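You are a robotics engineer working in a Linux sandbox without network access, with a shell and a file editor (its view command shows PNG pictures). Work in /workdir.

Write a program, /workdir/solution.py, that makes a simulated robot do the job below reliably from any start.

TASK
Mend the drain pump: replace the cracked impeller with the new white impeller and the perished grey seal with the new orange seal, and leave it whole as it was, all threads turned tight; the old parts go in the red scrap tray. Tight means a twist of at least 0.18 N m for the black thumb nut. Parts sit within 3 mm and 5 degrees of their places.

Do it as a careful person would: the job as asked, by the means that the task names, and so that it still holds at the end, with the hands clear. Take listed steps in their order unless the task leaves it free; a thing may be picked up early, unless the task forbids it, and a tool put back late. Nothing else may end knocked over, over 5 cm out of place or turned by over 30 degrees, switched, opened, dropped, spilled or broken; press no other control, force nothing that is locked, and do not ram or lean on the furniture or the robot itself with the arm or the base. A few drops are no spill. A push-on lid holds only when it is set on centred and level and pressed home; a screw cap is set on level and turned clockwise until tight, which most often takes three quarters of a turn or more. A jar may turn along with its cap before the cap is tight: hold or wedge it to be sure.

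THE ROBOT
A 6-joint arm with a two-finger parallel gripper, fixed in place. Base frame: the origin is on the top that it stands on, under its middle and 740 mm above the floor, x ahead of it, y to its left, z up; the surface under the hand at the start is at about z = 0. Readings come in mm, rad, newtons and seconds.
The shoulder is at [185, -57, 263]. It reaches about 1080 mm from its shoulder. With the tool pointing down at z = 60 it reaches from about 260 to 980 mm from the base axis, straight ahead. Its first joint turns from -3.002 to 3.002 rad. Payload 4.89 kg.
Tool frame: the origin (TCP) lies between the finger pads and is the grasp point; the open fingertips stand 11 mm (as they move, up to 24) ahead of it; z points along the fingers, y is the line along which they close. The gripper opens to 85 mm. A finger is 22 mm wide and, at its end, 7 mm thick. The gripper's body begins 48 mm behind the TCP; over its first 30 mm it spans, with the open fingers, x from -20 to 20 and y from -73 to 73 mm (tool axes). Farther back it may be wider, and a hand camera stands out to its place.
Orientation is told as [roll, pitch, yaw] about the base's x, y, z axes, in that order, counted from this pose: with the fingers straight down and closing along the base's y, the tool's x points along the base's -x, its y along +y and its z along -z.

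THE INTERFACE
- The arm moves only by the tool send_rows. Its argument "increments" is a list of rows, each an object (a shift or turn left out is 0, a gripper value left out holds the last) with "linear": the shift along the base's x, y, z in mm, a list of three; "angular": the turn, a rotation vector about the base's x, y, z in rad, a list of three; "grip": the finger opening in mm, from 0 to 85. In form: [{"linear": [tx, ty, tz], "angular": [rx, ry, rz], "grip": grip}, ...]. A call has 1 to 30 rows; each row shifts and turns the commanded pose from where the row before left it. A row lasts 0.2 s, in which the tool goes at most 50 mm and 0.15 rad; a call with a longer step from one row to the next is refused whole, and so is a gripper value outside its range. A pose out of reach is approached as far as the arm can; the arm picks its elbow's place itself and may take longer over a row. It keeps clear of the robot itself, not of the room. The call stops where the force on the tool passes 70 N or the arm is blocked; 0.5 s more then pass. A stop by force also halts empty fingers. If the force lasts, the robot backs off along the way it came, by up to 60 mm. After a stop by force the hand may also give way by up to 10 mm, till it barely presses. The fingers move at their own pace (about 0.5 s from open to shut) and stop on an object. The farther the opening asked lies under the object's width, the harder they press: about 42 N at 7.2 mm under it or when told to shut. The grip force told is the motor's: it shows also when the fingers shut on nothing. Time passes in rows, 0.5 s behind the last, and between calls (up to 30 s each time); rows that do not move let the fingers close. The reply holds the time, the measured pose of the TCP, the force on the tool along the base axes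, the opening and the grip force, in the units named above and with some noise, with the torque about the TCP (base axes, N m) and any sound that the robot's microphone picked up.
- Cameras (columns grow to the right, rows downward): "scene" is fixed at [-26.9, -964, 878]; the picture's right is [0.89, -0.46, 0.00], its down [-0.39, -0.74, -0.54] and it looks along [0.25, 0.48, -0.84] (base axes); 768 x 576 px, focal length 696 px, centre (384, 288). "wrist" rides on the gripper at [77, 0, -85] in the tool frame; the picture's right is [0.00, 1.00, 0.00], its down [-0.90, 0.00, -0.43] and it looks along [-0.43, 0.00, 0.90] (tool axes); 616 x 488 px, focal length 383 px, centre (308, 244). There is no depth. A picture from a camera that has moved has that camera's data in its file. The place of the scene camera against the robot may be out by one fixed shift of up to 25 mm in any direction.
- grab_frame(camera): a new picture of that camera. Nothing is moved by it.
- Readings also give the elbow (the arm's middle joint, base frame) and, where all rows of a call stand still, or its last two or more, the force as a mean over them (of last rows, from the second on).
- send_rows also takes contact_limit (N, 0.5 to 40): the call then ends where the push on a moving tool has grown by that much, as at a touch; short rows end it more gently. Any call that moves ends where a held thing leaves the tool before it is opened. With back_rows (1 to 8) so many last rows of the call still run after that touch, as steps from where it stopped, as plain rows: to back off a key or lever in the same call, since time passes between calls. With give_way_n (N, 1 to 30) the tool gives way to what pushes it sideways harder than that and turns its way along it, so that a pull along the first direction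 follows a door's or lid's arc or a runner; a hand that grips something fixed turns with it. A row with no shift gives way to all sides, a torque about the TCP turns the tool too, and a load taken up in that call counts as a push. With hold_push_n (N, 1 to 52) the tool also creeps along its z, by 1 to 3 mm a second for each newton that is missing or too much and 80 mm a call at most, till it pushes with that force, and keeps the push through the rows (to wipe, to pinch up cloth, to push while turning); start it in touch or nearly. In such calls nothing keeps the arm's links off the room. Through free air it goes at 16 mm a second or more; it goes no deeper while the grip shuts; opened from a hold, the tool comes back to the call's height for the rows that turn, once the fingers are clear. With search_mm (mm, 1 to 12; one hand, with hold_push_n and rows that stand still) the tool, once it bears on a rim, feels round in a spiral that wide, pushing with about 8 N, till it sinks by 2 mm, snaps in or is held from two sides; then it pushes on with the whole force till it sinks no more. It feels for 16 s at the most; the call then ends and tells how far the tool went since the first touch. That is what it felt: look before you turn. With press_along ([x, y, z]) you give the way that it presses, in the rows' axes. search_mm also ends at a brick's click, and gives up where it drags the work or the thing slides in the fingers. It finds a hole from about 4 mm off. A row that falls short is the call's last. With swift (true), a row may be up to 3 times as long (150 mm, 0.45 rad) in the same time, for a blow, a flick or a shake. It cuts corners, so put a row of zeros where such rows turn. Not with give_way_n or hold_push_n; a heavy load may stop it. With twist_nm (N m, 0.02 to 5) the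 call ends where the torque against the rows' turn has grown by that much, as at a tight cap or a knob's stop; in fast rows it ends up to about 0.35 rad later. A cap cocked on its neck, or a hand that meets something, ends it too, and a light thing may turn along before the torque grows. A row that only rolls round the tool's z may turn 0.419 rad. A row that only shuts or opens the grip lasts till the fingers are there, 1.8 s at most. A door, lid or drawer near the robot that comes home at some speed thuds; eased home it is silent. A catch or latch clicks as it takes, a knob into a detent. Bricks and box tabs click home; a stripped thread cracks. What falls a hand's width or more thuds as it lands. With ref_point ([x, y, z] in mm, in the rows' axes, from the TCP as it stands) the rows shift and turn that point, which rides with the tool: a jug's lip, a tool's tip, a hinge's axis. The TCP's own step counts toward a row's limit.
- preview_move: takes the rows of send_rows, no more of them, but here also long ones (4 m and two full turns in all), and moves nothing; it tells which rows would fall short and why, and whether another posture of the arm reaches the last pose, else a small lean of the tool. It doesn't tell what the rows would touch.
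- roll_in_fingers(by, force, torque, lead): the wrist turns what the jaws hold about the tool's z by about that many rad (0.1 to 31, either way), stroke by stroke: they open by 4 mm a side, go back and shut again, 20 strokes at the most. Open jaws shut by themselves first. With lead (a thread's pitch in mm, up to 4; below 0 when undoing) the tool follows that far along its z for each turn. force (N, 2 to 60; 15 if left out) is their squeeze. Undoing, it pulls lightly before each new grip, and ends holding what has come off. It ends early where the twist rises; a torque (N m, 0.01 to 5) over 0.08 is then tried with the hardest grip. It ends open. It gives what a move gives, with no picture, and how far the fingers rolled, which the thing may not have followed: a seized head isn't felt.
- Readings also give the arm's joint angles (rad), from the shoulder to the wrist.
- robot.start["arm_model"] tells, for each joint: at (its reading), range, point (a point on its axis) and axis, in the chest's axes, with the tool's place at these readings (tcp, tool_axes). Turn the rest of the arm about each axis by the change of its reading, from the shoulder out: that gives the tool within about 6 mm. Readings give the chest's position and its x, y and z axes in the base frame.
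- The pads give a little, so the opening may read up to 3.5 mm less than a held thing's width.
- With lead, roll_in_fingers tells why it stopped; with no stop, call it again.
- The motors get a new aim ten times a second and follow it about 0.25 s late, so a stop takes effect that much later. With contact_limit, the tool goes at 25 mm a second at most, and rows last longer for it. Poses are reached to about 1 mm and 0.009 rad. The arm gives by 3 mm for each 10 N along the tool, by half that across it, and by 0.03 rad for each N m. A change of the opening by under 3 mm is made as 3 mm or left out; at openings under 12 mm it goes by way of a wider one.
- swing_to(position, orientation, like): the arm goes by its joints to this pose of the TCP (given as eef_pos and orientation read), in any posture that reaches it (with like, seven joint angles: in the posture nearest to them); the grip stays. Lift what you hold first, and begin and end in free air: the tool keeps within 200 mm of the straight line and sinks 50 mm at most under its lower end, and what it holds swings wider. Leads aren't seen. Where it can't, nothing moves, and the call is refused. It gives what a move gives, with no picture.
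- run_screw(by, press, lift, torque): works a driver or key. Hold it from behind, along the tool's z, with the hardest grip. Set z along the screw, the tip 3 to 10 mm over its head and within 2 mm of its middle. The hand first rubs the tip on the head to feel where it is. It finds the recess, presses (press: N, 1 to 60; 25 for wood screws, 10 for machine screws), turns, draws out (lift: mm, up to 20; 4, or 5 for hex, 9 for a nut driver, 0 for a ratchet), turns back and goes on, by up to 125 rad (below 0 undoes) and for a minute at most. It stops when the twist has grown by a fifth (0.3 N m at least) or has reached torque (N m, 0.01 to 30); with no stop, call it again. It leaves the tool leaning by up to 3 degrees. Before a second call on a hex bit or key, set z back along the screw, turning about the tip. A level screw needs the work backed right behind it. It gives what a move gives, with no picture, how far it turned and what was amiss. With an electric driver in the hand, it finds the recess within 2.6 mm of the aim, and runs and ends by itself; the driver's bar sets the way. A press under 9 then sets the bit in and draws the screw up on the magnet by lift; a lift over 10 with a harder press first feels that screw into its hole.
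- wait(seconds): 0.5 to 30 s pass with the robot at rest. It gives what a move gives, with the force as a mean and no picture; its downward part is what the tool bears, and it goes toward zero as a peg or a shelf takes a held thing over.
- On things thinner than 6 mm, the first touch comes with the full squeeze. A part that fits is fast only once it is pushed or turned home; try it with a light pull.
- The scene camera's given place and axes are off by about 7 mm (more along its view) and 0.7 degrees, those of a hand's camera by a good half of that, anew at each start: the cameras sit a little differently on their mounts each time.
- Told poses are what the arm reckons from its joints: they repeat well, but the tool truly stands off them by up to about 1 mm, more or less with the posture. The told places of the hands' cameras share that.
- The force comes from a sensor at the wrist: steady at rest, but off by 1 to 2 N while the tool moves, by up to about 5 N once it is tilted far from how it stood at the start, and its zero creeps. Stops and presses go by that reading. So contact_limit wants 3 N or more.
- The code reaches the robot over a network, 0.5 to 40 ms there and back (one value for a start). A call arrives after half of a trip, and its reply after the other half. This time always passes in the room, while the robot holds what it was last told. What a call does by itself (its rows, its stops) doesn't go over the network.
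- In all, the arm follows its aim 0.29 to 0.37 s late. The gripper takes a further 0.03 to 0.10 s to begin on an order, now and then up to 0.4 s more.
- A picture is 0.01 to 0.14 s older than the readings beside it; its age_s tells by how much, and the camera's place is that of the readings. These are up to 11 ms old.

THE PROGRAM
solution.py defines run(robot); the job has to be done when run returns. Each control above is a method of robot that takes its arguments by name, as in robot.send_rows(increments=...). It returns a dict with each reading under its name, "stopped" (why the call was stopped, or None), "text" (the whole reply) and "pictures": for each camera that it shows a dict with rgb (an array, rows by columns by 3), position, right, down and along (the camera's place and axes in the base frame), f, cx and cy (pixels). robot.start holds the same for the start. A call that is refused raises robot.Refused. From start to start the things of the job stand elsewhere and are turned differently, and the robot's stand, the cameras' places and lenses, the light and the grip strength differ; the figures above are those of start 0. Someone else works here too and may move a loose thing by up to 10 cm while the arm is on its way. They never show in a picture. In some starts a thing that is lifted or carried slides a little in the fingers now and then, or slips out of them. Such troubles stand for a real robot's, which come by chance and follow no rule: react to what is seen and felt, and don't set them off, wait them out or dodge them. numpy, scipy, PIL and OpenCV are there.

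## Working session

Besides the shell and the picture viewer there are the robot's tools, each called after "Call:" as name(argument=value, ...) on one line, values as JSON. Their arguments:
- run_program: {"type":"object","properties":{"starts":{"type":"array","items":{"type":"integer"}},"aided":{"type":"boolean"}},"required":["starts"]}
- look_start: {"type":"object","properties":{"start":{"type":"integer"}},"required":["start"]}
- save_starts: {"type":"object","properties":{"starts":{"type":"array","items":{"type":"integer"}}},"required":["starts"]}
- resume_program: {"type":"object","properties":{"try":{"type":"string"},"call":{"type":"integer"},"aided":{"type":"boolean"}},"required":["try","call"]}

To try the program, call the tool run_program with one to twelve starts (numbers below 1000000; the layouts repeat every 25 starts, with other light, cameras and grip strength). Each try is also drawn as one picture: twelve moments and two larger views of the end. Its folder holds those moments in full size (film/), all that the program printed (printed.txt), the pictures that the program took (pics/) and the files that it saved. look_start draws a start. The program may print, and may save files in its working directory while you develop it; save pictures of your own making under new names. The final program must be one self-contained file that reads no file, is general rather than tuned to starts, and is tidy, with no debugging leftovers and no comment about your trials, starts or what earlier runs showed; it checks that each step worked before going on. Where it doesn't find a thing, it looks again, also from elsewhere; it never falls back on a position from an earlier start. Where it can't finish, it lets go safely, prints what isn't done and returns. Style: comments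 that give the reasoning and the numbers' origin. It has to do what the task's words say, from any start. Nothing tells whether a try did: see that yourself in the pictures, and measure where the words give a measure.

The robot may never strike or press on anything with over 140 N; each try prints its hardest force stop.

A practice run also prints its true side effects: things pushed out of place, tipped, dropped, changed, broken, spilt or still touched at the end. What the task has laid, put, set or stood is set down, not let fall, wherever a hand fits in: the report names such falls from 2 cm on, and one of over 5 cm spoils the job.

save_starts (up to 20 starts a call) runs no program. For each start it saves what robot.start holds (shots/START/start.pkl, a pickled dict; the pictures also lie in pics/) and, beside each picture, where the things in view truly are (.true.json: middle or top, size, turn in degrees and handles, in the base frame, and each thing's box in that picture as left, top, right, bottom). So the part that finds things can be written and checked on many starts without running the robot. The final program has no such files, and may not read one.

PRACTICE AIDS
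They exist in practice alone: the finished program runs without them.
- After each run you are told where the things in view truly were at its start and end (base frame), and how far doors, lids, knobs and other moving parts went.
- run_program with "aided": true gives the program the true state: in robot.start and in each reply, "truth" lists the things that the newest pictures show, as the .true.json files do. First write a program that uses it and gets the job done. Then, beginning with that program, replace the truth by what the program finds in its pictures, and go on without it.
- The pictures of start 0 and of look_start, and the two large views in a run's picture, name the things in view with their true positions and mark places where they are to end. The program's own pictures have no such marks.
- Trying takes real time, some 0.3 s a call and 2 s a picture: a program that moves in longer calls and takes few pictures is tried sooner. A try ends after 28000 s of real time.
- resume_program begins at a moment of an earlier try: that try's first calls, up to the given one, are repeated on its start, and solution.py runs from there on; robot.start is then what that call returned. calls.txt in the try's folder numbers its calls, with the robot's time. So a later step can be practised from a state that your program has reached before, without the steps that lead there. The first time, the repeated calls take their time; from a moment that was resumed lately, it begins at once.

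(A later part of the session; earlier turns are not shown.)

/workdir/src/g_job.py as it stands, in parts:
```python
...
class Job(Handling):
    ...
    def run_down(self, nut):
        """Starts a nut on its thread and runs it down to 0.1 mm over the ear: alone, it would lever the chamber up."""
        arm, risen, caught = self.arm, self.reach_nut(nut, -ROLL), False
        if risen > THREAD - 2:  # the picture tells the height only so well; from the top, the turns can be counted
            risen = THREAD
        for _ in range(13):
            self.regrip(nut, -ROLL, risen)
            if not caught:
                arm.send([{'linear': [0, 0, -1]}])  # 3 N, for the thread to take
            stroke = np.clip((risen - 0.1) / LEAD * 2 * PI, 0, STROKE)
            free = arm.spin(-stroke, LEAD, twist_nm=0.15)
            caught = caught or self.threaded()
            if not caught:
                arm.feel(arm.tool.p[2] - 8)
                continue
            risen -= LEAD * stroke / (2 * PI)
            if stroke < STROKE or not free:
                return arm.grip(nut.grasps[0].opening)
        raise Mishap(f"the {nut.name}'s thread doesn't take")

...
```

Call:
run_program(starts=[58,60,64,70,71,72,73,74,43,50,52,25], aided=true)

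```text
start 58: the program ran to its end; ended at 992 s after 666 calls; force stops 0; side effects: none; picture: runs/037_start58/film.png
truly, at the start (base frame, mm): pump motor middle [238.0, -534.0, 70.0], turned -107.0 degrees; new orange seal middle [322.0, -377.0, 15.0], turned 37.0 degrees; grey pump chamber middle [225.0, -530.0, 110.0], turned -107.0 degrees; new white impeller middle [143.0, -309.0, 21.0], turned 140.0 degrees; black thumb nut middle [254.0, -482.0, 126.0], turned -107.0 degrees; black thumb nut middle [222.0, -586.0, 126.0], turned -107.0 degrees; perished grey seal middle [238.0, -534.0, 81.0], turned -107.0 degrees; tray top [155.0, -746.0, 13.0], turned -93.0 degrees; pump repair board middle [216.0, -539.0, 5.0], turned -93.0 degrees
truly, at the end (base frame, mm): pump motor middle [238.0, -534.0, 70.0], turned -107.0 degrees; grey pump chamber middle [226.0, -530.0, 110.0], turned -107.0 degrees; new white impeller middle [238.0, -534.0, 100.0], turned -106.0 degrees; black thumb nut middle [254.0, -483.0, 126.0], turned -95.0 degrees; black thumb nut middle [222.0, -586.0, 126.0], turned -180.0 degrees; cracked impeller middle [153.0, -784.0, 25.0], turned -89.0 degrees; perished grey seal middle [157.0, -718.0, 19.0], turned -128.0 degrees; tray top [155.0, -746.0, 13.0], turned -93.0 degrees; pump repair board middle [216.0, -539.0, 5.0], turned -93.0 degrees; drain pump leaflet middle [498.0, -458.0, 133.0], turned -92.0 degrees; red scrap tray middle [155.0, -746.0, 23.0], turned -93.0 degrees
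Mishap: the picture doesn't show the new impeller.
The pump is mended.
t 992 wall 2472 cpu 30 calls 666

start 60: the program ran to its end; ended at 926 s after 613 calls; force stops 0; side effects: none; picture: runs/037_start60/film.png
truly, at the start (base frame, mm): pump motor middle [232.0, -447.0, 70.0], turned -89.0 degrees; new orange seal middle [368.0, -440.0, 15.0], turned -121.0 degrees; grey pump chamber middle [218.0, -448.0, 110.0], turned -89.0 degrees; new white impeller middle [400.0, -210.0, 21.0], turned 61.0 degrees; black thumb nut middle [231.0, -393.0, 126.0], turned -89.0 degrees; black thumb nut middle [233.0, -501.0, 126.0], turned -89.0 degrees; tray top [211.0, -691.0, 13.0], turned -91.0 degrees; drain pump leaflet middle [535.0, -458.0, 133.0], turned -91.0 degrees; pump repair board middle [266.0, -482.0, 5.0], turned -91.0 degrees
truly, at the end (base frame, mm): pump motor middle [232.0, -447.0, 70.0], turned -89.0 degrees; grey pump chamber middle [220.0, -448.0, 110.0], turned -89.0 degrees; new white impeller middle [232.0, -447.0, 100.0], turned 1.0 degrees; black thumb nut middle [231.0, -393.0, 126.0], turned 14.0 degrees; black thumb nut middle [234.0, -501.0, 126.0], turned 52.0 degrees; cracked impeller middle [210.0, -729.0, 25.0], turned -89.0 degrees; perished grey seal middle [212.0, -664.0, 19.0], turned -91.0 degrees; tray top [212.0, -691.0, 13.0], turned -91.0 degrees; pump repair board middle [266.0, -482.0, 5.0], turned -91.0 degrees; drain pump leaflet middle [535.0, -458.0, 133.0], turned -91.0 degrees; red scrap tray middle [212.0, -691.0, 23.0], turned -91.0 degrees
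The pump is mended.
t 926 wall 2252 cpu 19 calls 613

start 64: the program ran to its end; ended at 933 s after 624 calls; force stops 0; side effects: none; picture: runs/037_start64/film.png
truly, at the start (base frame, mm): pump motor middle [536.0, -176.0, 70.0], turned -58.0 degrees; new orange seal middle [490.0, -13.0, 15.0], turned -125.0 degrees; grey pump chamber middle [525.0, -183.0, 110.0], turned -58.0 degrees; new white impeller middle [281.0, -46.0, 21.0], turned -113.0 degrees; black thumb nut middle [508.0, -131.0, 126.0], turned -58.0 degrees; black thumb nut middle [565.0, -222.0, 126.0], turned -58.0 degrees; cracked impeller middle [536.0, -176.0, 100.0], turned -58.0 degrees; tray top [431.0, -337.0, 13.0], turned 171.0 degrees; pump repair board middle [508.0, -218.0, 5.0], turned -48.0 degrees; red scrap tray middle [431.0, -337.0, 23.0], turned 171.0 degrees; drain pump leaflet middle [702.0, -7.0, 133.0], turned -50.0 degrees
truly, at the end (base frame, mm): pump motor middle [536.0, -176.0, 70.0], turned -58.0 degrees; grey pump chamber middle [524.0, -184.0, 110.0], turned -58.0 degrees; new white impeller middle [536.0, -176.0, 100.0], turned 123.0 degrees; black thumb nut middle [507.0, -131.0, 126.0], turned 13.0 degrees; black thumb nut middle [565.0, -222.0, 126.0], turned -96.0 degrees; cracked impeller middle [470.0, -343.0, 25.0], turned 0.0 degrees; perished grey seal middle [403.0, -333.0, 19.0], turned -90.0 degrees; tray top [431.0, -337.0, 13.0], turned 171.0 degrees; pump repair board middle [508.0, -219.0, 5.0], turned -48.0 degrees; drain pump leaflet middle [702.0, -7.0, 133.0], turned -50.0 degrees; red scrap tray middle [431.0, -337.0, 23.0], turned 171.0 degrees
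The pump is mended.
t 933 wall 2251 cpu 19 calls 624

start 70: the program ran to its end; ended at 962 s after 589 calls; force stops 0; side effects: none; picture: runs/037_start70/film.png
truly, at the start (base frame, mm): pump motor middle [294.0, -434.0, 70.0], turned -72.0 degrees; new orange seal middle [306.0, -228.0, 15.0], turned 84.0 degrees; grey pump chamber middle [281.0, -438.0, 110.0], turned -72.0 degrees; new white impeller middle [145.0, -518.0, 21.0], turned 17.0 degrees; black thumb nut middle [277.0, -382.0, 126.0], turned -72.0 degrees; black thumb nut middle [310.0, -485.0, 126.0], turned -72.0 degrees; tray top [242.0, -628.0, 13.0], turned 9.0 degrees; drain pump leaflet middle [547.0, -398.0, 133.0], turned -86.0 degrees; pump repair board middle [283.0, -482.0, 5.0], turned -86.0 degrees; red scrap tray middle [242.0, -628.0, 23.0], turned 9.0 degrees
truly, at the end (base frame, mm): pump motor middle [294.0, -433.0, 70.0], turned -73.0 degrees; grey pump chamber middle [282.0, -437.0, 110.0], turned -73.0 degrees; new white impeller middle [294.0, -433.0, 100.0], turned 17.0 degrees; black thumb nut middle [278.0, -382.0, 126.0], turned -109.0 degrees; black thumb nut middle [310.0, -485.0, 126.0], turned 103.0 degrees; cracked impeller middle [205.0, -634.0, 25.0], turned -150.0 degrees; perished grey seal middle [270.0, -624.0, 19.0], turned -30.0 degrees; tray top [242.0, -628.0, 13.0], turned 9.0 degrees; pump repair board middle [283.0, -482.0, 5.0], turned -86.0 degrees; drain pump leaflet middle [547.0, -398.0, 133.0], turned -86.0 degrees; red scrap tray middle [242.0, -628.0, 23.0], turned 9.0 degrees
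Mishap: the picture doesn't show the second thumb nut.
The pump is mended.
t 962 wall 2325 cpu 31 calls 589

start 71: the program ran to its end; ended at 943 s after 601 calls; force stops 0; side effects: none; picture: runs/037_start71/film.png
truly, at the start (base frame, mm): pump motor middle [325.0, -413.0, 70.0], turned -94.0 degrees; new orange seal middle [338.0, -198.0, 15.0], turned 42.0 degrees; grey pump chamber middle [312.0, -412.0, 110.0], turned -94.0 degrees; new white impeller middle [156.0, -445.0, 21.0], turned 16.0 degrees; black thumb nut middle [329.0, -359.0, 126.0], turned -94.0 degrees; black thumb nut middle [322.0, -467.0, 126.0], turned -94.0 degrees; cracked impeller middle [325.0, -413.0, 100.0], turned -94.0 degrees; tray top [255.0, -664.0, 13.0], turned -86.0 degrees; drain pump leaflet middle [573.0, -425.0, 133.0], turned -84.0 degrees; pump repair board middle [292.0, -451.0, 5.0], turned -86.0 degrees
truly, at the end (base frame, mm): pump motor middle [325.0, -413.0, 70.0], turned -94.0 degrees; grey pump chamber middle [311.0, -412.0, 110.0], turned -94.0 degrees; new white impeller middle [325.0, -413.0, 100.0], turned -4.0 degrees; black thumb nut middle [329.0, -359.0, 126.0], turned -79.0 degrees; black thumb nut middle [322.0, -467.0, 126.0], turned 170.0 degrees; cracked impeller middle [258.0, -703.0, 25.0], turned -89.0 degrees; perished grey seal middle [253.0, -637.0, 19.0], turned -120.0 degrees; tray top [255.0, -664.0, 13.0], turned -86.0 degrees; pump repair board middle [292.0, -451.0, 5.0], turned -86.0 degrees; drain pump leaflet middle [573.0, -425.0, 133.0], turned -84.0 degrees; red scrap tray middle [255.0, -664.0, 23.0], turned -86.0 degrees
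Mishap: the fingers missed the new seal.
The pump is mended.
t 943 wall 2268 cpu 31 calls 601

start 72: the program ran to its end; ended at 934 s after 580 calls; force stops 0; side effects: none; picture: runs/037_start72/film.png
truly, at the start (base frame, mm): pump motor middle [352.0, -441.0, 70.0], turned -137.0 degrees; new orange seal middle [342.0, -235.0, 15.0], turned 11.0 degrees; grey pump chamber middle [343.0, -431.0, 110.0], turned -137.0 degrees; new white impeller middle [202.0, -406.0, 21.0], turned 112.0 degrees; black thumb nut middle [391.0, -404.0, 126.0], turned -137.0 degrees; black thumb nut middle [313.0, -478.0, 126.0], turned -137.0 degrees; tray top [301.0, -668.0, 13.0], turned -85.0 degrees
truly, at the end (base frame, mm): pump motor middle [352.0, -441.0, 70.0], turned -137.0 degrees; grey pump chamber middle [343.0, -430.0, 110.0], turned -137.0 degrees; new white impeller middle [352.0, -441.0, 100.0], turned 134.0 degrees; black thumb nut middle [391.0, -404.0, 126.0], turned 178.0 degrees; black thumb nut middle [313.0, -478.0, 126.0], turned 126.0 degrees; cracked impeller middle [305.0, -707.0, 25.0], turned -89.0 degrees; perished grey seal middle [299.0, -640.0, 19.0], turned -151.0 degrees; tray top [301.0, -668.0, 13.0], turned -85.0 degrees; pump repair board middle [331.0, -455.0, 5.0], turned -85.0 degrees; drain pump leaflet middle [609.0, -371.0, 133.0], turned -86.0 degrees; red scrap tray middle [301.0, -668.0, 23.0], turned -85.0 degrees
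The pump is mended.
t 934 wall 2243 cpu 20 calls 580

start 73: the program ran to its end; ended at 935 s after 613 calls; force stops 0; side effects: none; picture: runs/037_start73/film.png
truly, at the start (base frame, mm): pump motor middle [262.0, -445.0, 70.0], turned -98.0 degrees; new orange seal middle [359.0, -282.0, 15.0], turned -151.0 degrees; grey pump chamber middle [249.0, -443.0, 110.0], turned -98.0 degrees; new white impeller middle [306.0, -154.0, 21.0], turned -22.0 degrees; black thumb nut middle [269.0, -392.0, 126.0], turned -98.0 degrees; black thumb nut middle [255.0, -499.0, 126.0], turned -98.0 degrees; tray top [192.0, -641.0, 13.0], turned -93.0 degrees; drain pump leaflet middle [541.0, -468.0, 133.0], turned -97.0 degrees
truly, at the end (base frame, mm): pump motor middle [262.0, -445.0, 70.0], turned -98.0 degrees; grey pump chamber middle [249.0, -444.0, 110.0], turned -98.0 degrees; new white impeller middle [262.0, -445.0, 100.0], turned -9.0 degrees; black thumb nut middle [270.0, -392.0, 126.0], turned 2.0 degrees; black thumb nut middle [255.0, -499.0, 126.0], turned 159.0 degrees; cracked impeller middle [190.0, -680.0, 25.0], turned -90.0 degrees; perished grey seal middle [193.0, -614.0, 19.0], turned -120.0 degrees; tray top [192.0, -642.0, 13.0], turned -93.0 degrees; pump repair board middle [254.0, -435.0, 5.0], turned -93.0 degrees; drain pump leaflet middle [541.0, -468.0, 133.0], turned -97.0 degrees; red scrap tray middle [192.0, -642.0, 23.0], turned -93.0 degrees
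The pump is mended.
t 935 wall 2355 cpu 18 calls 613

start 74: the program ran to its end; ended at 943 s after 634 calls; force stops 0; side effects: none; picture: runs/037_start74/film.png
truly, at the start (base frame, mm): pump motor middle [289.0, -543.0, 70.0], turned -82.0 degrees; new orange seal middle [408.0, -333.0, 15.0], turned 26.0 degrees; grey pump chamber middle [276.0, -545.0, 110.0], turned -82.0 degrees; new white impeller middle [141.0, -550.0, 21.0], turned 120.0 degrees; black thumb nut middle [282.0, -490.0, 126.0], turned -82.0 degrees; black thumb nut middle [296.0, -597.0, 126.0], turned -82.0 degrees; tray top [205.0, -750.0, 13.0], turned -95.0 degrees; drain pump leaflet middle [555.0, -521.0, 133.0], turned -93.0 degrees
truly, at the end (base frame, mm): pump motor middle [289.0, -543.0, 70.0], turned -82.0 degrees; grey pump chamber middle [275.0, -546.0, 110.0], turned -82.0 degrees; new white impeller middle [289.0, -543.0, 100.0], turned 98.0 degrees; black thumb nut middle [282.0, -490.0, 126.0], turned 46.0 degrees; black thumb nut middle [296.0, -597.0, 126.0], turned -129.0 degrees; cracked impeller middle [201.0, -788.0, 25.0], turned -90.0 degrees; perished grey seal middle [207.0, -723.0, 19.0], turned -92.0 degrees; tray top [205.0, -750.0, 13.0], turned -95.0 degrees; pump repair board middle [273.0, -545.0, 5.0], turned -95.0 degrees; drain pump leaflet middle [555.0, -521.0, 133.0], turned -93.0 degrees; red scrap tray middle [205.0, -750.0, 23.0], turned -95.0 degrees
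The pump is mended.
t 943 wall 2386 cpu 18 calls 634

start 43: the program ran to its end; ended at 968 s after 641 calls; force stops 0; side effects: none; picture: runs/037_start43/film.png
truly, at the start (base frame, mm): pump motor middle [325.0, -405.0, 70.0], turned -106.0 degrees; new orange seal middle [410.0, -202.0, 15.0], turned 89.0 degrees; grey pump chamber middle [312.0, -401.0, 110.0], turned -106.0 degrees; new white impeller middle [296.0, -192.0, 21.0], turned 110.0 degrees; black thumb nut middle [340.0, -353.0, 126.0], turned -106.0 degrees; black thumb nut middle [310.0, -457.0, 126.0], turned -106.0 degrees; tray top [275.0, -672.0, 13.0], turned -86.0 degrees
truly, at the end (base frame, mm): pump motor middle [325.0, -404.0, 70.0], turned -106.0 degrees; grey pump chamber middle [312.0, -400.0, 110.0], turned -107.0 degrees; new white impeller middle [325.0, -404.0, 100.0], turned 74.0 degrees; black thumb nut middle [340.0, -352.0, 126.0], turned 113.0 degrees; black thumb nut middle [310.0, -456.0, 126.0], turned 1.0 degrees; cracked impeller middle [277.0, -709.0, 25.0], turned -90.0 degrees; perished grey seal middle [272.0, -644.0, 19.0], turned -128.0 degrees; tray top [275.0, -671.0, 13.0], turned -86.0 degrees; pump repair board middle [310.0, -458.0, 5.0], turned -86.0 degrees; drain pump leaflet middle [575.0, -409.0, 133.0], turned -86.0 degrees; red scrap tray middle [275.0, -671.0, 23.0], turned -86.0 degrees
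The pump is mended.
t 968 wall 2388 cpu 18 calls 641

start 50: the program ran to its end; ended at 919 s after 580 calls; force stops 0; side effects: none; picture: runs/037_start50/film.png
truly, at the start (base frame, mm): pump motor middle [246.0, -473.0, 70.0], turned -76.0 degrees; new orange seal middle [366.0, -293.0, 15.0], turned -47.0 degrees; grey pump chamber middle [233.0, -476.0, 110.0], turned -76.0 degrees; new white impeller middle [128.0, -357.0, 21.0], turned -79.0 degrees; black thumb nut middle [233.0, -420.0, 126.0], turned -76.0 degrees; black thumb nut middle [259.0, -525.0, 126.0], turned -76.0 degrees; tray top [192.0, -734.0, 13.0], turned -94.0 degrees
truly, at the end (base frame, mm): pump motor middle [246.0, -473.0, 70.0], turned -76.0 degrees; grey pump chamber middle [234.0, -476.0, 110.0], turned -76.0 degrees; new white impeller middle [246.0, -473.0, 100.0], turned -76.0 degrees; black thumb nut middle [234.0, -420.0, 126.0], turned -37.0 degrees; black thumb nut middle [259.0, -525.0, 126.0], turned 62.0 degrees; cracked impeller middle [189.0, -772.0, 25.0], turned -90.0 degrees; perished grey seal middle [194.0, -707.0, 19.0], turned -90.0 degrees; tray top [192.0, -734.0, 13.0], turned -94.0 degrees; pump repair board middle [257.0, -529.0, 5.0], turned -94.0 degrees; drain pump leaflet middle [527.0, -518.0, 133.0], turned -94.0 degrees; red scrap tray middle [192.0, -734.0, 23.0], turned -94.0 degrees
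The pump is mended.
t 919 wall 2244 cpu 18 calls 580

start 52: the program ran to its end; ended at 969 s after 637 calls; force stops 0; side effects: none; picture: runs/037_start52/film.png
truly, at the start (base frame, mm): pump motor middle [292.0, -550.0, 70.0], turned -60.0 degrees; new orange seal middle [335.0, -393.0, 15.0], turned -142.0 degrees; grey pump chamber middle [280.0, -557.0, 110.0], turned -60.0 degrees; new white impeller middle [215.0, -262.0, 21.0], turned -56.0 degrees; black thumb nut middle [265.0, -504.0, 126.0], turned -60.0 degrees; black thumb nut middle [319.0, -597.0, 126.0], turned -60.0 degrees; tray top [240.0, -754.0, 13.0], turned -91.0 degrees
truly, at the end (base frame, mm): pump motor middle [292.0, -550.0, 70.0], turned -60.0 degrees; grey pump chamber middle [279.0, -556.0, 110.0], turned -60.0 degrees; new white impeller middle [292.0, -550.0, 100.0], turned -60.0 degrees; black thumb nut middle [265.0, -503.0, 126.0], turned -177.0 degrees; black thumb nut middle [318.0, -597.0, 126.0], turned 64.0 degrees; cracked impeller middle [239.0, -790.0, 25.0], turned -89.0 degrees; perished grey seal middle [241.0, -725.0, 19.0], turned -63.0 degrees; tray top [240.0, -754.0, 13.0], turned -91.0 degrees; pump repair board middle [294.0, -545.0, 5.0], turned -91.0 degrees; red scrap tray middle [240.0, -754.0, 23.0], turned -91.0 degrees; drain pump leaflet middle [575.0, -490.0, 133.0], turned -92.0 degrees
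The pump is mended.
t 969 wall 2487 cpu 18 calls 637

start 25: the program ran to its end; ended at 900 s after 583 calls; force stops 0; side effects: none; picture: runs/037_start25/film.png
truly, at the start (base frame, mm): pump motor middle [246.0, -473.0, 70.0], turned -76.0 degrees; new orange seal middle [366.0, -293.0, 15.0], turned -47.0 degrees; grey pump chamber middle [233.0, -476.0, 110.0], turned -76.0 degrees; new white impeller middle [128.0, -357.0, 21.0], turned -79.0 degrees; black thumb nut middle [233.0, -420.0, 126.0], turned -76.0 degrees; black thumb nut middle [259.0, -525.0, 126.0], turned -76.0 degrees; tray top [192.0, -734.0, 13.0], turned -94.0 degrees; red scrap tray middle [192.0, -734.0, 23.0], turned -94.0 degrees
truly, at the end (base frame, mm): pump motor middle [246.0, -472.0, 70.0], turned -76.0 degrees; grey pump chamber middle [232.0, -475.0, 110.0], turned -76.0 degrees; new white impeller middle [246.0, -472.0, 100.0], turned -76.0 degrees; black thumb nut middle [233.0, -420.0, 126.0], turned -95.0 degrees; black thumb nut middle [259.0, -525.0, 126.0], turned 68.0 degrees; cracked impeller middle [189.0, -771.0, 25.0], turned -90.0 degrees; perished grey seal middle [194.0, -707.0, 19.0], turned -91.0 degrees; tray top [192.0, -734.0, 13.0], turned -94.0 degrees; pump repair board middle [257.0, -528.0, 5.0], turned -94.0 degrees; drain pump leaflet middle [527.0, -518.0, 133.0], turned -94.0 degrees; red scrap tray middle [192.0, -734.0, 23.0], turned -94.0 degrees
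The pump is mended.
t 900 wall 2239 cpu 18 calls 583
```

```bash
cd /workdir; python3 dev/tw.py 'runs/037*' 20
```

```text
== runs/037_start25
   first -27:.05 -22:.06 -19:.04 -15:.05 -11:.07 -7:.07 -3:.07 1:.07 5:.10 9:.08 13:.18 17:.22 20:.23 24:.32 27:.36 30:.41 34:.42 37:.49 37:.54 43:.59 n 23
   second -35:.05 -32:.15 -29:.17 -27:.17 -24:.14 -21:.21 -17:.12 -13:.23 -9:.23 -6:.28 -2:.30 2:.31 5:.34 9:.36 12:.40 16:.45 19:.49 22:.56 25:.60 n 19
   first 44:.26 44:.17 44:.35 44:.55 44:.56 45:.55 45:.38 45:.34 45:.18 45:.20 45:.38 46:.58 46:.58 46:.52 47:.41 47:.33 47:.18 47:.18 47:.47 47:.64 n 24
== runs/037_start43
   first 44:.25 44:.15 44:.30 45:.45 45:.54 46:.46 46:.37 46:.32 46:.25 46:.13 47:.31 47:.47 47:.52 48:.45 48:.41 48:.34 48:.25 48:.16 48:.30 49:.45 n 57
   second 27:.14 27:.25 28:.44 28:.45 28:.46 29:.34 29:.34 29:.28 29:.11 29:.31 29:.47 30:.44 30:.45 30:.39 30:.33 31:.27 31:.16 31:.36 31:.55 31:.50 n 47
   first 49:.11 49:.27 49:.23 49:.41 49:.58 n 5
== runs/037_start50
   first 15:.24 19:.30 21:.28 21:.20 23:.34 26:.39 29:.43 32:.40 35:.50 38:.49 41:.57 44:.54 45:.51 45:.41 46:.38 46:.31 46:.22 46:.29 46:.46 46:.64 n 33
   second -37:.06 -34:.13 -30:.05 -26:.11 -23:.14 -19:.14 -15:.19 -13:.13 -10:.25 -6:.27 -3:.30 1:.33 4:.37 8:.41 11:.41 14:.46 17:.47 20:.51 23:.54 26:.60 n 20
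   first 47:.03 47:.41 47:.61 n 3
== runs/037_start52
   first -20:.03 -16:.04 -12:.03 -8:.04 -4:.05 1:.03 5:.04 8:.06 12:.06 17:.07 20:.11 25:.15 29:.19 32:.19 36:.29 40:.32 44:.43 48:.48 51:.53 55:.58 n 24
   second 25:.29 26:.51 27:.55 29:.52 29:.49 30:.44 30:.35 30:.30 30:.18 31:.33 31:.46 31:.54 32:.49 32:.38 32:.37 32:.28 32:.19 33:.36 33:.56 33:.58 n 41
   first 60:.28 60:.22 60:.39 60:.50 61:.48 61:.44 61:.42 61:.34 61:.27 61:.23 62:.41 62:.50 62:.55 63:.46 63:.41 63:.32 63:.25 63:.25 63:.43 64:.58 n 41
== runs/037_start58
   first 49:.27 49:.17 50:.35 50:.50 51:.21 51:.49 51:.43 51:.32 51:.26 51:.15 51:.29 52:.47 52:.53 53:.44 53:.39 53:.35 53:.23 53:.17 53:.35 54:.46 n 61
   second -38:.06 -35:.12 -31:.14 -27:.22 -23:.14 -20:.14 -16:.15 -12:.22 -9:.22 -5:.30 -1:.31 3:.34 6:.32 10:.32 13:.36 17:.44 20:.48 23:.56 26:.53 29:.62 n 20
   first 54:.25 54:.16 55:.37 55:.54 55:.54 55:.47 56:.40 56:.29 56:.22 56:.21 56:.41 56:.56 56:.51 57:.44 57:.40 57:.31 57:.19 57:.23 57:.46 58:.63 n 25
== runs/037_start60
   first -33:.03 -28:.04 -25:.01 -20:.02 -16:.04 -12:.04 -8:.04 -4:.03 0:.05 4:.09 8:.11 12:.16 16:.16 20:.24 24:.28 28:.35 31:.45 35:.42 39:.52 42:.63 n 20
   second -31:.13 -28:.12 -24:.12 -20:.18 -16:.12 -12:.25 -8:.26 -5:.22 -1:.29 -1:.31 2:.21 2:.16 4:.31 7:.28 11:.38 14:.38 14:.47 21:.50 24:.51 27:.59 n 22
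   first 42:.11 42:.20 43:.21 43:.44 43:.67 n 5
== runs/037_start64
   first 7:.11 10:.16 14:.20 17:.30 21:.31 24:.33 28:.41 31:.44 33:.48 37:.46 40:.49 42:.59 42:.54 43:.42 43:.40 43:.32 43:.18 43:.33 44:.42 45:.64 n 31
   second -36:-.04 -33:.15 -29:.18 -26:.15 -21:.17 -18:.19 -14:.25 -10:.26 -6:.27 -3:.26 -1:.20 -1:.29 2:.30 5:.26 9:.39 12:.44 16:.41 18:.42 22:.48 25:.58 n 20
   first 45:.01 45:.53 46:.41 46:.36 46:.36 46:.27 46:.25 46:.52 47:.63 n 9
== runs/037_start70
   first -22:.06 -18:.04 -18:.05 -10:.05 -6:.07 -2:.06 2:.08 6:.11 10:.17 14:.15 17:.22 17:.16 19:.28 22:.32 25:.34 29:.44 32:.44 35:.52 38:.57 41:.59 n 24
   second :.08 :.16 :.14 :.17 :.13 :.19 :.23 :.19 :.26 :.32 :.34 :.38 :.38 :.48 :.52 :.51 :.61 n 17
   first 41:.04 42:.70 n 2
== runs/037_start71
   first -29:-.01 -25:-.01 -21:.02 -17:.01 -13:.03 -9:.04 -5:.03 -1:.02 2:.08 6:.10 10:.11 14:.21 17:.23 20:.30 23:.34 26:.38 29:.41 32:.44 35:.50 38:.55 n 22
   second -35:.09 -32:.02 -28:.03 -24:.12 -20:.15 -16:.07 -13:.07 -9:.18 -5:.23 -4:.23 -1:.27 3:.26 6:.31 9:.37 12:.39 16:.44 19:.41 22:.48 24:.55 n 19
   first 39:.28 39:.18 39:.35 39:.53 39:.49 40:.40 40:.41 40:.29 40:.26 40:.20 40:.36 41:.53 41:.45 41:.44 41:.36 42:.33 42:.25 42:.23 42:.38 42:.56 n 23
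== runs/037_start72
   first -14:.03 -11:.04 -7:.03 -3:.03 -3:.07 1:.09 9:.10 13:.14 17:.19 21:.26 24:.37 26:.28 26:.26 26:.26 28:.39 31:.46 34:.46 37:.48 41:.54 43:.61 n 26
   second -23:.10 -19:.14 -15:.18 -11:.23 -7:.16 -3:.18 1:.23 5:.26 9:.34 12:.36 12:.41 20:.45 23:.48 25:.52 25:.46 25:.36 26:.27 26:.19 26:.39 26:.60 n 23
   first 43:.03 44:.27 44:.50 44:.68 n 4
== runs/037_start73
   first 45:.26 45:.15 46:.35 46:.49 47:.54 47:.45 48:.40 48:.34 48:.26 48:.09 48:.32 48:.54 49:.49 49:.47 50:.31 50:.33 50:.26 50:.15 50:.33 50:.44 n 53
   second -36:-.04 -33:.07 -30:.11 -26:.16 -22:.10 -19:.22 -16:.22 -12:.25 -8:.26 -5:.25 -1:.31 3:.33 7:.36 10:.36 14:.40 17:.52 17:.43 23:.51 26:.60 n 19
   first 50:.06 51:.47 51:.43 51:.35 51:.26 51:.19 51:.23 51:.40 52:.55 n 9
== runs/037_start74
   first 0:.06 4:.07 8:.11 12:.12 16:.17 20:.24 24:.26 28:.35 31:.38 35:.44 39:.51 39:.50 39:.42 40:.37 40:.27 40:.17 41:.25 41:.42 42:.51 45:.58 n 28
   second -28:.05 -24:.07 -21:.07 -17:.08 -13:.11 -9:.23 -6:.28 -6:.28 1:.29 2:.23 2:.21 3:.28 7:.31 10:.32 14:.37 17:.40 20:.49 23:.49 26:.52 29:.62 n 23
   first 47:.21 47:.13 47:.37 47:.52 47:.54 48:.45 48:.37 48:.28 48:.23 48:.19 48:.39 48:.58 49:.36 49:.49 49:.37 50:.29 50:.21 50:.24 50:.38 50:.63 n 29
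```

```bash
cd /workdir; n=$(grep -n "fingers missed" runs/037_start71/log.txt | head -1 | cut -d: -f1); sed -n "$((n-32)),$((n+3))p" runs/037_start71/log.txt | cut -c1-190
```

```text
 218  369.2 w 840     > record perished seal tray <254.2 -636.6 13.1 y-2.097 l0.004>
 219  370.3 w 842     . 1r [275.0, -649.5, 42.6] [-0.019, 0.0, -2.097] F[-0.93, -0.58, -0.07] Tz0.01 g14.0/0 j0.65   
 219  370.3 w 842         TRUTH perished grey seal [([253.0, -637.0, 19.0], -120.0, 0)]
 220  372.3 w 844     . 4r [274.9, -649.3, 76.9] [-0.019, 0.0, -2.097] F[-0.8, -0.5, -0.5] Tz-0.02 g14.0/0 j0.65  {'contact_limit': 10} 
 221  372.3 w 845    . picture wrist
 221  372.3 w 845    > follow perished seal View
 221  372.3 w 845     = fit (View) Shape <254.2 -636.6 13.1 y-2.097 l0.004> -> (<253.8 -637.0 13.1 y-2.025 l0.004>, 0.86)
 221  372.3 w 845    < follow True
 221  372.3 w 845 > put_on new seal
 221  372.3 w 845  > fetch new seal
 221  372.3 w 845   > pick_up new seal
 221  372.3 w 845    > best generator
 222  372.3 w 845     . preview ok
 222  372.3 w 845    < best (<362.7 -199.2 39.3 y-1.570 l0.000>v, Grasp)
 222  372.3 w 845    > line_up new seal 16
 223  374.1 w 847     . 4r [275.4, -649.6, 204.0] [-0.019, -0.002, -2.097] F[-1.3, -1.0, -0.7] Tz-0.02 g14.0/0 j0.65   
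 224  377.5 w 851     . 14r [362.7, -198.9, 202.1] [0.002, 0.005, -1.567] F[-1.1, -1.2, -0.3] Tz0.00 g16.8/0 j0.60   
 225  383.3 w 858     . 13r [362.5, -199.2, 74.8] [-0.005, -0.002, -1.567] F[-1.1, -0.8, 0.1] Tz0.01 g16.8/0 j0.61  {'contact_limit': 10} 
 226  383.3 w 859     . picture wrist
 226  383.3 w 859     > follow new seal View
 226  383.3 w 859      = fit (View) Shape <338.4 -199.2 9.0 y0.000 l0.000> -> (<338.1 -198.1 9.0 y-0.004 l0.000>, 0.98)
 226  383.3 w 859     < follow True
 226  383.3 w 859    < line_up View
 226  383.3 w 859    > close_on new seal Grasp <362.4 -198.2 39.3 y-1.575 l0.000>v <338.1 -198.1 9.0 y-0.004 l0.000>
 226  383.3 w 859     > lower <362.4 -198.2 39.3 y-1.575 l0.000>v
 227  385.4 w 863      . 7r [362.8, -198.2, 47.2] [0.005, 0.003, -1.572] F[-1.1, -1.1, 0.2] Tz0.01 g16.8/0 j0.61  {'contact_limit': 5.0} 
 227  385.4 w 863          TRUTH new orange seal [([301.0, -125.0, 15.0], 42.0, 0)]
 228  386.5 w 864      . 2r [362.7, -198.5, 42.6] [-0.002, -0.005, -1.581] F[-1.1, -1.1, -0.4] Tz0.01 g16.8/0 j0.62  {'contact_limit': 5.0} 
 229  387.8 w 866      . 3r [361.9, -197.6, 38.8] [0.003, 0.004, -1.572] F[-1.0, -0.8, 0.3] Tz0.01 g16.8/0 j0.61  {'contact_limit': 5.0} 
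 229  387.8 w 866     < lower False
 230  389.0 w 868     . 2r [361.8, -197.6, 38.8] [0.005, 0.004, -1.572] F[-0.83, -1.11, 0.28] Tz0.01 g0.0/30 j0.61   
 231  390.1 w 868     . 1r [361.2, -198.5, 38.5] [0.005, 0.004, -1.572] F[-1.11, -1.13, 0.06] Tz0.02 g16.0/0 j0.61   
 231  390.1 w 868    ! close_on Lost('the fingers missed the new seal')
 231  390.1 w 868   ! pick_up Lost('the fingers missed the new seal')
 231  390.1 w 868  ! fetch Lost('the fingers missed the new seal')
 231  390.1 w 868 ! put_on Lost('the fingers missed the new seal')
```

```bash
cd /workdir; sed -i 's|stroke = np.clip((risen - 0.1) / LEAD \* 2 \* PI, 0, STROKE)|stroke = np.clip((risen - 0.1) / LEAD * 2 * PI, 0.1, STROKE)|' src/g_job.py; cat src/b_fit.py
```

```text
class Shape:
    """A thing's visible edges, and the convex solids that make up its body."""

    def __init__(self):
        self.points = self.tangents = self.corners = self.normals = np.zeros((0, 3))
        self.levels, self.firsts = np.zeros(0), np.zeros(0, int)  # the solids' faces, and where each solid's begin
        self.rods = []

    def edge(self, points, tangents):
        self.points = np.vstack([self.points, points])
        self.tangents = np.vstack([self.tangents, np.broadcast_to(tangents, points.shape)])
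        return self

    def line(self, a, b):
        a, b = np.array(a, float), np.array(b, float)
        n = max(2, int(np.linalg.norm(b - a) / 3))
        return self.edge(a + np.outer(np.linspace(0, 1, n + 2)[1:-1], b - a), unit(b - a))

    def circle(self, radius, z, at=ORIGIN):
        out = compass(max(16, int(3 * radius)))
        return self.edge(at(radius * out + z * UP), np.cross(UP, out) @ at.R.T)

    def body(self, corners, normals, levels, firsts, at):
        self.firsts = np.r_[self.firsts, firsts + len(self.levels)]
        self.corners = np.vstack([self.corners, at(corners)])
        self.normals = np.vstack([self.normals, normals @ at.R.T])
        self.levels = np.r_[self.levels, levels + normals @ at.R.T @ at.p]
        return self

    def solid(self, outline, z0, z1, at=ORIGIN):
        flat = np.array([[c[0], c[1], 0.0] for c in outline])
        sides = unit(np.cross(np.roll(flat, -1, 0) - flat, UP))
        sides *= np.sign(sides[0] @ (flat[0] - flat.mean(0)))
        return self.body(np.vstack([flat + z0 * UP, flat + z1 * UP]), np.vstack([sides, UP, -UP]),
                         np.r_[np.sum(sides * flat, 1), z1, -z0], 0, at)

    def block(self, outline, z0, z1):
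        for z in (z0, z1):
            for a, b in zip(outline, outline[1:] + outline[:1]):
                self.line([*a, z], [*b, z])
        return self.solid(outline, z0, z1)

    def rod(self, radius, z0, z1, at=ORIGIN, rims=None):
        for z in (z0, z1) if rims is None else rims:
            self.circle(radius, z, at)
        self.rods = self.rods + [(radius, z0, z1, at)]
        return self.solid(radius * compass(24), z0, z1, at)

    def tube(self, inner, outer, z0, z1):
        self.rods = self.rods + [(outer, z0, z1, ORIGIN)]
        out = compass(24)
        for a, b in zip(out, np.roll(out, 1, 0)):
            self.solid([(inner + 0.3) * a, outer * a, outer * b, (inner + 0.3) * b], z0, z1)
        return self.circle(inner, z0).circle(inner, z1).circle(outer, z0).circle(outer, z1)

    def plus(self, other, at=ORIGIN):
        """A new shape: this one with another fixed to it."""
        both = copy.copy(self).edge(at(other.points), other.tangents @ at.R.T)
        both.rods = self.rods + [(r, z0, z1, at * own) for r, z0, z1, own in other.rods]
        return both.body(other.corners, other.normals, other.levels, other.firsts, at)

    def beyond(self, core):
        """A new shape with only the edges that were added to this core, at thrice as many points."""
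        rest, first = copy.copy(self), len(core.points)
        rest.points = np.vstack([self.points[first:] + along * self.tangents[first:] for along in (-1, 0, 1)])
        rest.tangents, rest.rods = np.tile(self.tangents[first:], (3, 1)), self.rods[len(core.rods):]
        return rest

    def edges_from(self, eye):
        """All edges, with the rods' outlines as an eye at this place sees them."""
        seen = Shape().edge(self.points, self.tangents)
        for radius, z0, z1, at in self.rods:
            x, y, _ = at.inverse()(eye)
            if math.hypot(x, y) > 2 * radius and z1 - z0 > 6:
                for side in (-1, 1):
                    angle = math.atan2(y, x) + side * math.acos(radius / math.hypot(x, y))
                    foot = radius * np.array([math.cos(angle), math.sin(angle), 0])
                    seen.line(at(foot + z0 * UP), at(foot + z1 * UP))
        return seen.points, seen.tangents

    def hides(self, points, eye):
        """Which points have one of the solids between them and the eye."""
        # Shrunk by 0.15 mm, so that a solid doesn't hide its own front edges.
        gap = self.levels - 0.15 - points @ self.normals.T
        rate = (eye - points) @ self.normals.T
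        t = gap / np.where(np.abs(rate) < 1e-9, 1e-9, rate)
        enter = np.maximum.reduceat(np.where(rate < 0, t, 0), self.firsts, 1)
        leave = np.minimum.reduceat(np.where(rate >= 0, t, 1), self.firsts, 1)
        return np.any(enter < leave, 1)

    def gaps(self, points):
        """About how far the points are from the body; below 0 inside it."""
        return np.maximum.reduceat(points @ self.normals.T - self.levels, self.firsts, 1).min(1)


def compass(n):
    angles = np.arange(n) * 2 * PI / n
    return np.stack([np.cos(angles), np.sin(angles), 0 * angles], 1)


def rectangle(x0, x1, y0, y1):
    return [(x0, y0), (x1, y0), (x1, y1), (x0, y1)]


def tip_ahead(opening):
    """How far the fingertips stand ahead of the TCP: they swing on links 57.5 mm long."""
    return math.sqrt(57.5 ** 2 - (37 - (85.4 - opening) / 2) ** 2) - 33


def fingers(opening):
    """The gripper in the tool's frame, 2 mm too large so that its edges aren't matched."""
    shape, tip = Shape(), tip_ahead(opening)
    for side in (-1, 1):
        pad = side * (opening / 2 - 2)
        shape.solid(rectangle(-13, 13, pad, pad + side * 12), tip - 40, tip + 2)
        shape.solid(rectangle(-15, 15, pad, pad + side * 21), tip - 50, tip - 16)
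        shape.solid(rectangle(-21, 21, pad, side * 75), tip - 80, tip - 36)
    return shape.solid(rectangle(-22, 22, -75, 75), -110, -46)


class View:
    """One picture, with the camera's place corrected by what calibration has found."""

    def __init__(self, picture, tool=None, opening=85.0, fault=None, gains=1.0):
        self.rgb = picture['rgb'].astype(np.float32)
        axes = np.array([picture['right'], picture['down'], picture['along']]).T
        self.told = Pose(picture['position'], Rotation.from_matrix(axes).as_matrix())
        self.f, self.centre = picture['f'], np.array([picture['cx'], picture['cy']]) - 0.5
        self.tool, self.gains = tool, gains
        self.fault = np.zeros(6) if fault is None else fault
        self.blockers = Shape() if tool is None else Shape().plus(fingers(opening), tool)
        # The power lifts the dark parts, so that black on grey still makes an edge.
        self.tone = cv2.GaussianBlur((self.rgb / 255) ** 0.7, (0, 0), 0.6)
        self.grain = {}

    def from_tool(self):
        """The same picture, with the tool's frame for its world."""
        view, back = copy.copy(self), self.tool.inverse()
        view.told, view.blockers = back * self.told, Shape().plus(self.blockers, back)
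        return view

    def behind(self, shape, pose=ORIGIN):
        """The same picture, knowing that this shape hides what lies behind it."""
        view = copy.copy(self)
        view.blockers = self.blockers.plus(shape, pose)
        return view

    def camera(self, fault=None):
        fault = self.fault if fault is None else fault
        return self.told * Pose(fault[:3], turn(fault[3:6]))

    def project(self, points, fault=None):
        local = self.camera(fault).inverse()(points)
        return self.centre + self.f * local[..., :2] / np.maximum(local[..., 2:], 1.0)

    def mask(self, colour):
        return colour(*tints(cv2.GaussianBlur(self.rgb * self.gains, (0, 0), 0.8))).astype(np.float32)

    def inside(self, pixels, margin=3):
        size = np.array(self.rgb.shape[1::-1])
        return np.all((pixels > margin) & (pixels < size - 1 - margin), -1)

    def outline(self, shape, pose, blocked=True):
        """The shape's edges in view: points in its own frame, pixels and normals there."""
        eye = self.camera().p
        points, tangents = shape.edges_from(pose.inverse()(eye))
        pixels = self.project(pose(points))
        ahead = self.project(pose(points + 0.5 * tangents)) - pixels
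        length = np.linalg.norm(ahead, axis=1)
        keep = self.inside(pixels) & (length > 0.25 * length.max()) & ~shape.hides(points, pose.inverse()(eye))
        if blocked:
            keep[keep] = ~self.blockers.hides(pose(points[keep]), eye)
        return points[keep], pixels[keep], unit(ahead[keep])[:, ::-1] * [1, -1]

    def nearest_edges(self, pixels, normals, reach):
        """Along each normal, the offset in pixels and the strength of the likeliest edge."""
        steps = np.arange(-reach - 1, reach + 1.1, 0.5)
        profile = 0
        for aside in (-1.2, 0, 1.2):
            spots = (pixels + aside * normals[:, ::-1] * [1, -1])[:, None] + normals[:, None] * steps[:, None]
            profile = profile + sample(self.tone, spots) / 3
        slope = np.linalg.norm(profile[:, 2:] - profile[:, :-2], axis=2)
        left, middle, right = slope[:, :-2], slope[:, 1:-1], slope[:, 2:]
        merit = np.where((middle >= left) & (middle > right), np.sqrt(middle), 0) * np.exp(-(steps[2:-2] / reach) ** 2)
        pick = np.arange(len(pixels)), merit.argmax(1)
        bend = np.minimum(left[pick] - 2 * middle[pick] + right[pick], -1e-6)
        offsets = steps[2:-2][pick[1]] + np.clip(0.25 * (left[pick] - right[pick]) / bend, -0.25, 0.25)
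        return offsets, np.where(merit[pick] > 0, middle[pick], 0)

    def edge_field(self, blur):
        """Edge strength by direction (as the doubled angle), spread over some pixels."""
        if blur not in self.grain:
            gx, gy = (cv2.Sobel(self.tone, cv2.CV_32F, *d) / 8 for d in ((1, 0), (0, 1)))
            field = np.dstack([(gx * gx - gy * gy).sum(2), (2 * gx * gy).sum(2)])
            field /= np.linalg.norm(field, axis=2, keepdims=True) + CLEAR_EDGE ** 2
            self.grain[blur] = cv2.GaussianBlur(field, (0, 0), blur)
        return self.grain[blur]


CLEAR_EDGE = 0.025  # step in tone per pixel; the cameras' grain stays under half of it


def sample(image, pixels):
    pixels = pixels.astype(np.float32)
    return cv2.remap(image, pixels[..., 0], pixels[..., 1], cv2.INTER_LINEAR)


def slide(view, shape, pose, span, turns=(0.0,)):
    """The best match when the shape is slid over its plane by up to span and turned."""
    scale = view.f / np.linalg.norm(view.camera().p - pose.p)
    step = max(1.5 / scale, span / 14)
    field = view.edge_field(round(max(1.0, 0.6 * step * scale), 1))
    shifts = np.arange(-math.ceil(span / step), math.ceil(span / step) + 1) * step
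    shifts = np.array([[x, y, 0] for x in shifts for y in shifts])
    best = (-1.0, pose)
    for angle in turns:
        turned = pose.moved([0, 0, 0, 0, 0, angle])
        points, _, normals = view.outline(shape, turned)
        if len(points) < 12:
            continue
        every = max(1, len(points) // 200)
        points, (nx, ny) = points[::every], normals[::every].T
        seen = sample(field, view.project(turned(points) + shifts[:, None]))
        scores = (seen[..., 0] * (nx * nx - ny * ny) + seen[..., 1] * 2 * nx * ny).mean(1)
        if scores.max() > best[0]:
            best = (scores.max(), Pose(turned.p + shifts[scores.argmax()], turned.R))
    return best


def solve(matches, pose, freedom, fault, trust):
    """Robust least squares of edge offsets over the pose and the camera's fault.

    freedom and trust hold how far each of their numbers may be expected to go; 0 fixes it.
    """
    spread = np.r_[freedom, trust]
    free = np.flatnonzero(spread)

    def offsets(x):
        moved = pose.moved(x[:6])
        return np.concatenate([np.sum((view.project(moved(points), fault + x[6:]) - pixels) * normals, 1)
                               for view, points, pixels, normals, _ in matches])

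    strength = np.concatenate([m[4] for m in matches])
    x = np.zeros(len(spread))
    first = offsets(x)
    slopes = np.stack([(offsets(1e-3 * spread[i] * np.eye(len(x))[i]) - first) / 1e-3 for i in free], 1)
    known = (np.r_[np.zeros(6), fault] / np.where(spread > 0, spread, 1))[free]
    step = np.zeros(len(free))
    for _ in range(8):
        left = first + slopes @ step
        width = max(0.35, 1.5 * np.median(np.abs(left[strength > 0.3])) if strength.max() > 0.3 else 1)
        weights = strength / (1 + (left / width) ** 2) / width ** 2
        step = -np.linalg.solve(slopes.T * weights @ slopes + np.eye(len(free)), slopes.T * weights @ first + known)
    x[free] = step * spread[free]
    return pose.moved(x[:6]), fault + x[6:]


def match(view, shape, pose, reach):
    points, pixels, normals = view.outline(shape, pose)
    if len(points) == 0:
        return view, points, pixels, normals, np.zeros(0)
    offsets, strength = view.nearest_edges(pixels, normals, reach)
    return view, points, pixels + normals * offsets[:, None], normals, strength ** 2 / (strength ** 2 + CLEAR_EDGE ** 2)


ON_TOP = (5, 5, 0, 0, 0, 0.1)  # a thing on a level top can only slide and turn
NO_FAULT = np.zeros(6)


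def fit(views, shape, pose, freedom=ON_TOP, trust=NO_FAULT, reaches=(4, 3, 2, 2, 1.5)):
    """Draws the shape onto the pictures' edges. Gives the pose and the share of edges met."""
    fault = views[0].fault
    for reach in reaches:
        matches = [match(view, shape, pose, reach) for view in views]
        if sum(len(m[1]) for m in matches) < 12:
            return pose, 0.0
        pose, fault = solve(matches, pose, freedom, fault, trust)
        for view in views:
            view.fault = fault
    return pose, float(np.mean([agreement(view, shape, pose) for view in views]))


def edges_met(view, shape, pose):
    """Which of the shape's edge points the picture shows within a pixel."""
    points, pixels, normals = view.outline(shape, pose)
    if len(points) < 12:
        return np.zeros(1, bool)
    offsets, strength = view.nearest_edges(pixels, normals, 2)
    return (np.abs(offsets) < 1) & (strength > 0.7 * CLEAR_EDGE)


def agreement(view, shape, pose):
    return float(edges_met(view, shape, pose).mean())


def evidence(views, shape, pose):
    """The edges met beyond the half that chance may give, so that a hidden shape proves nothing."""
    return sum(np.sum(edges_met(view, shape, pose) - 0.5) for view in views) / len(shape.points)
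```

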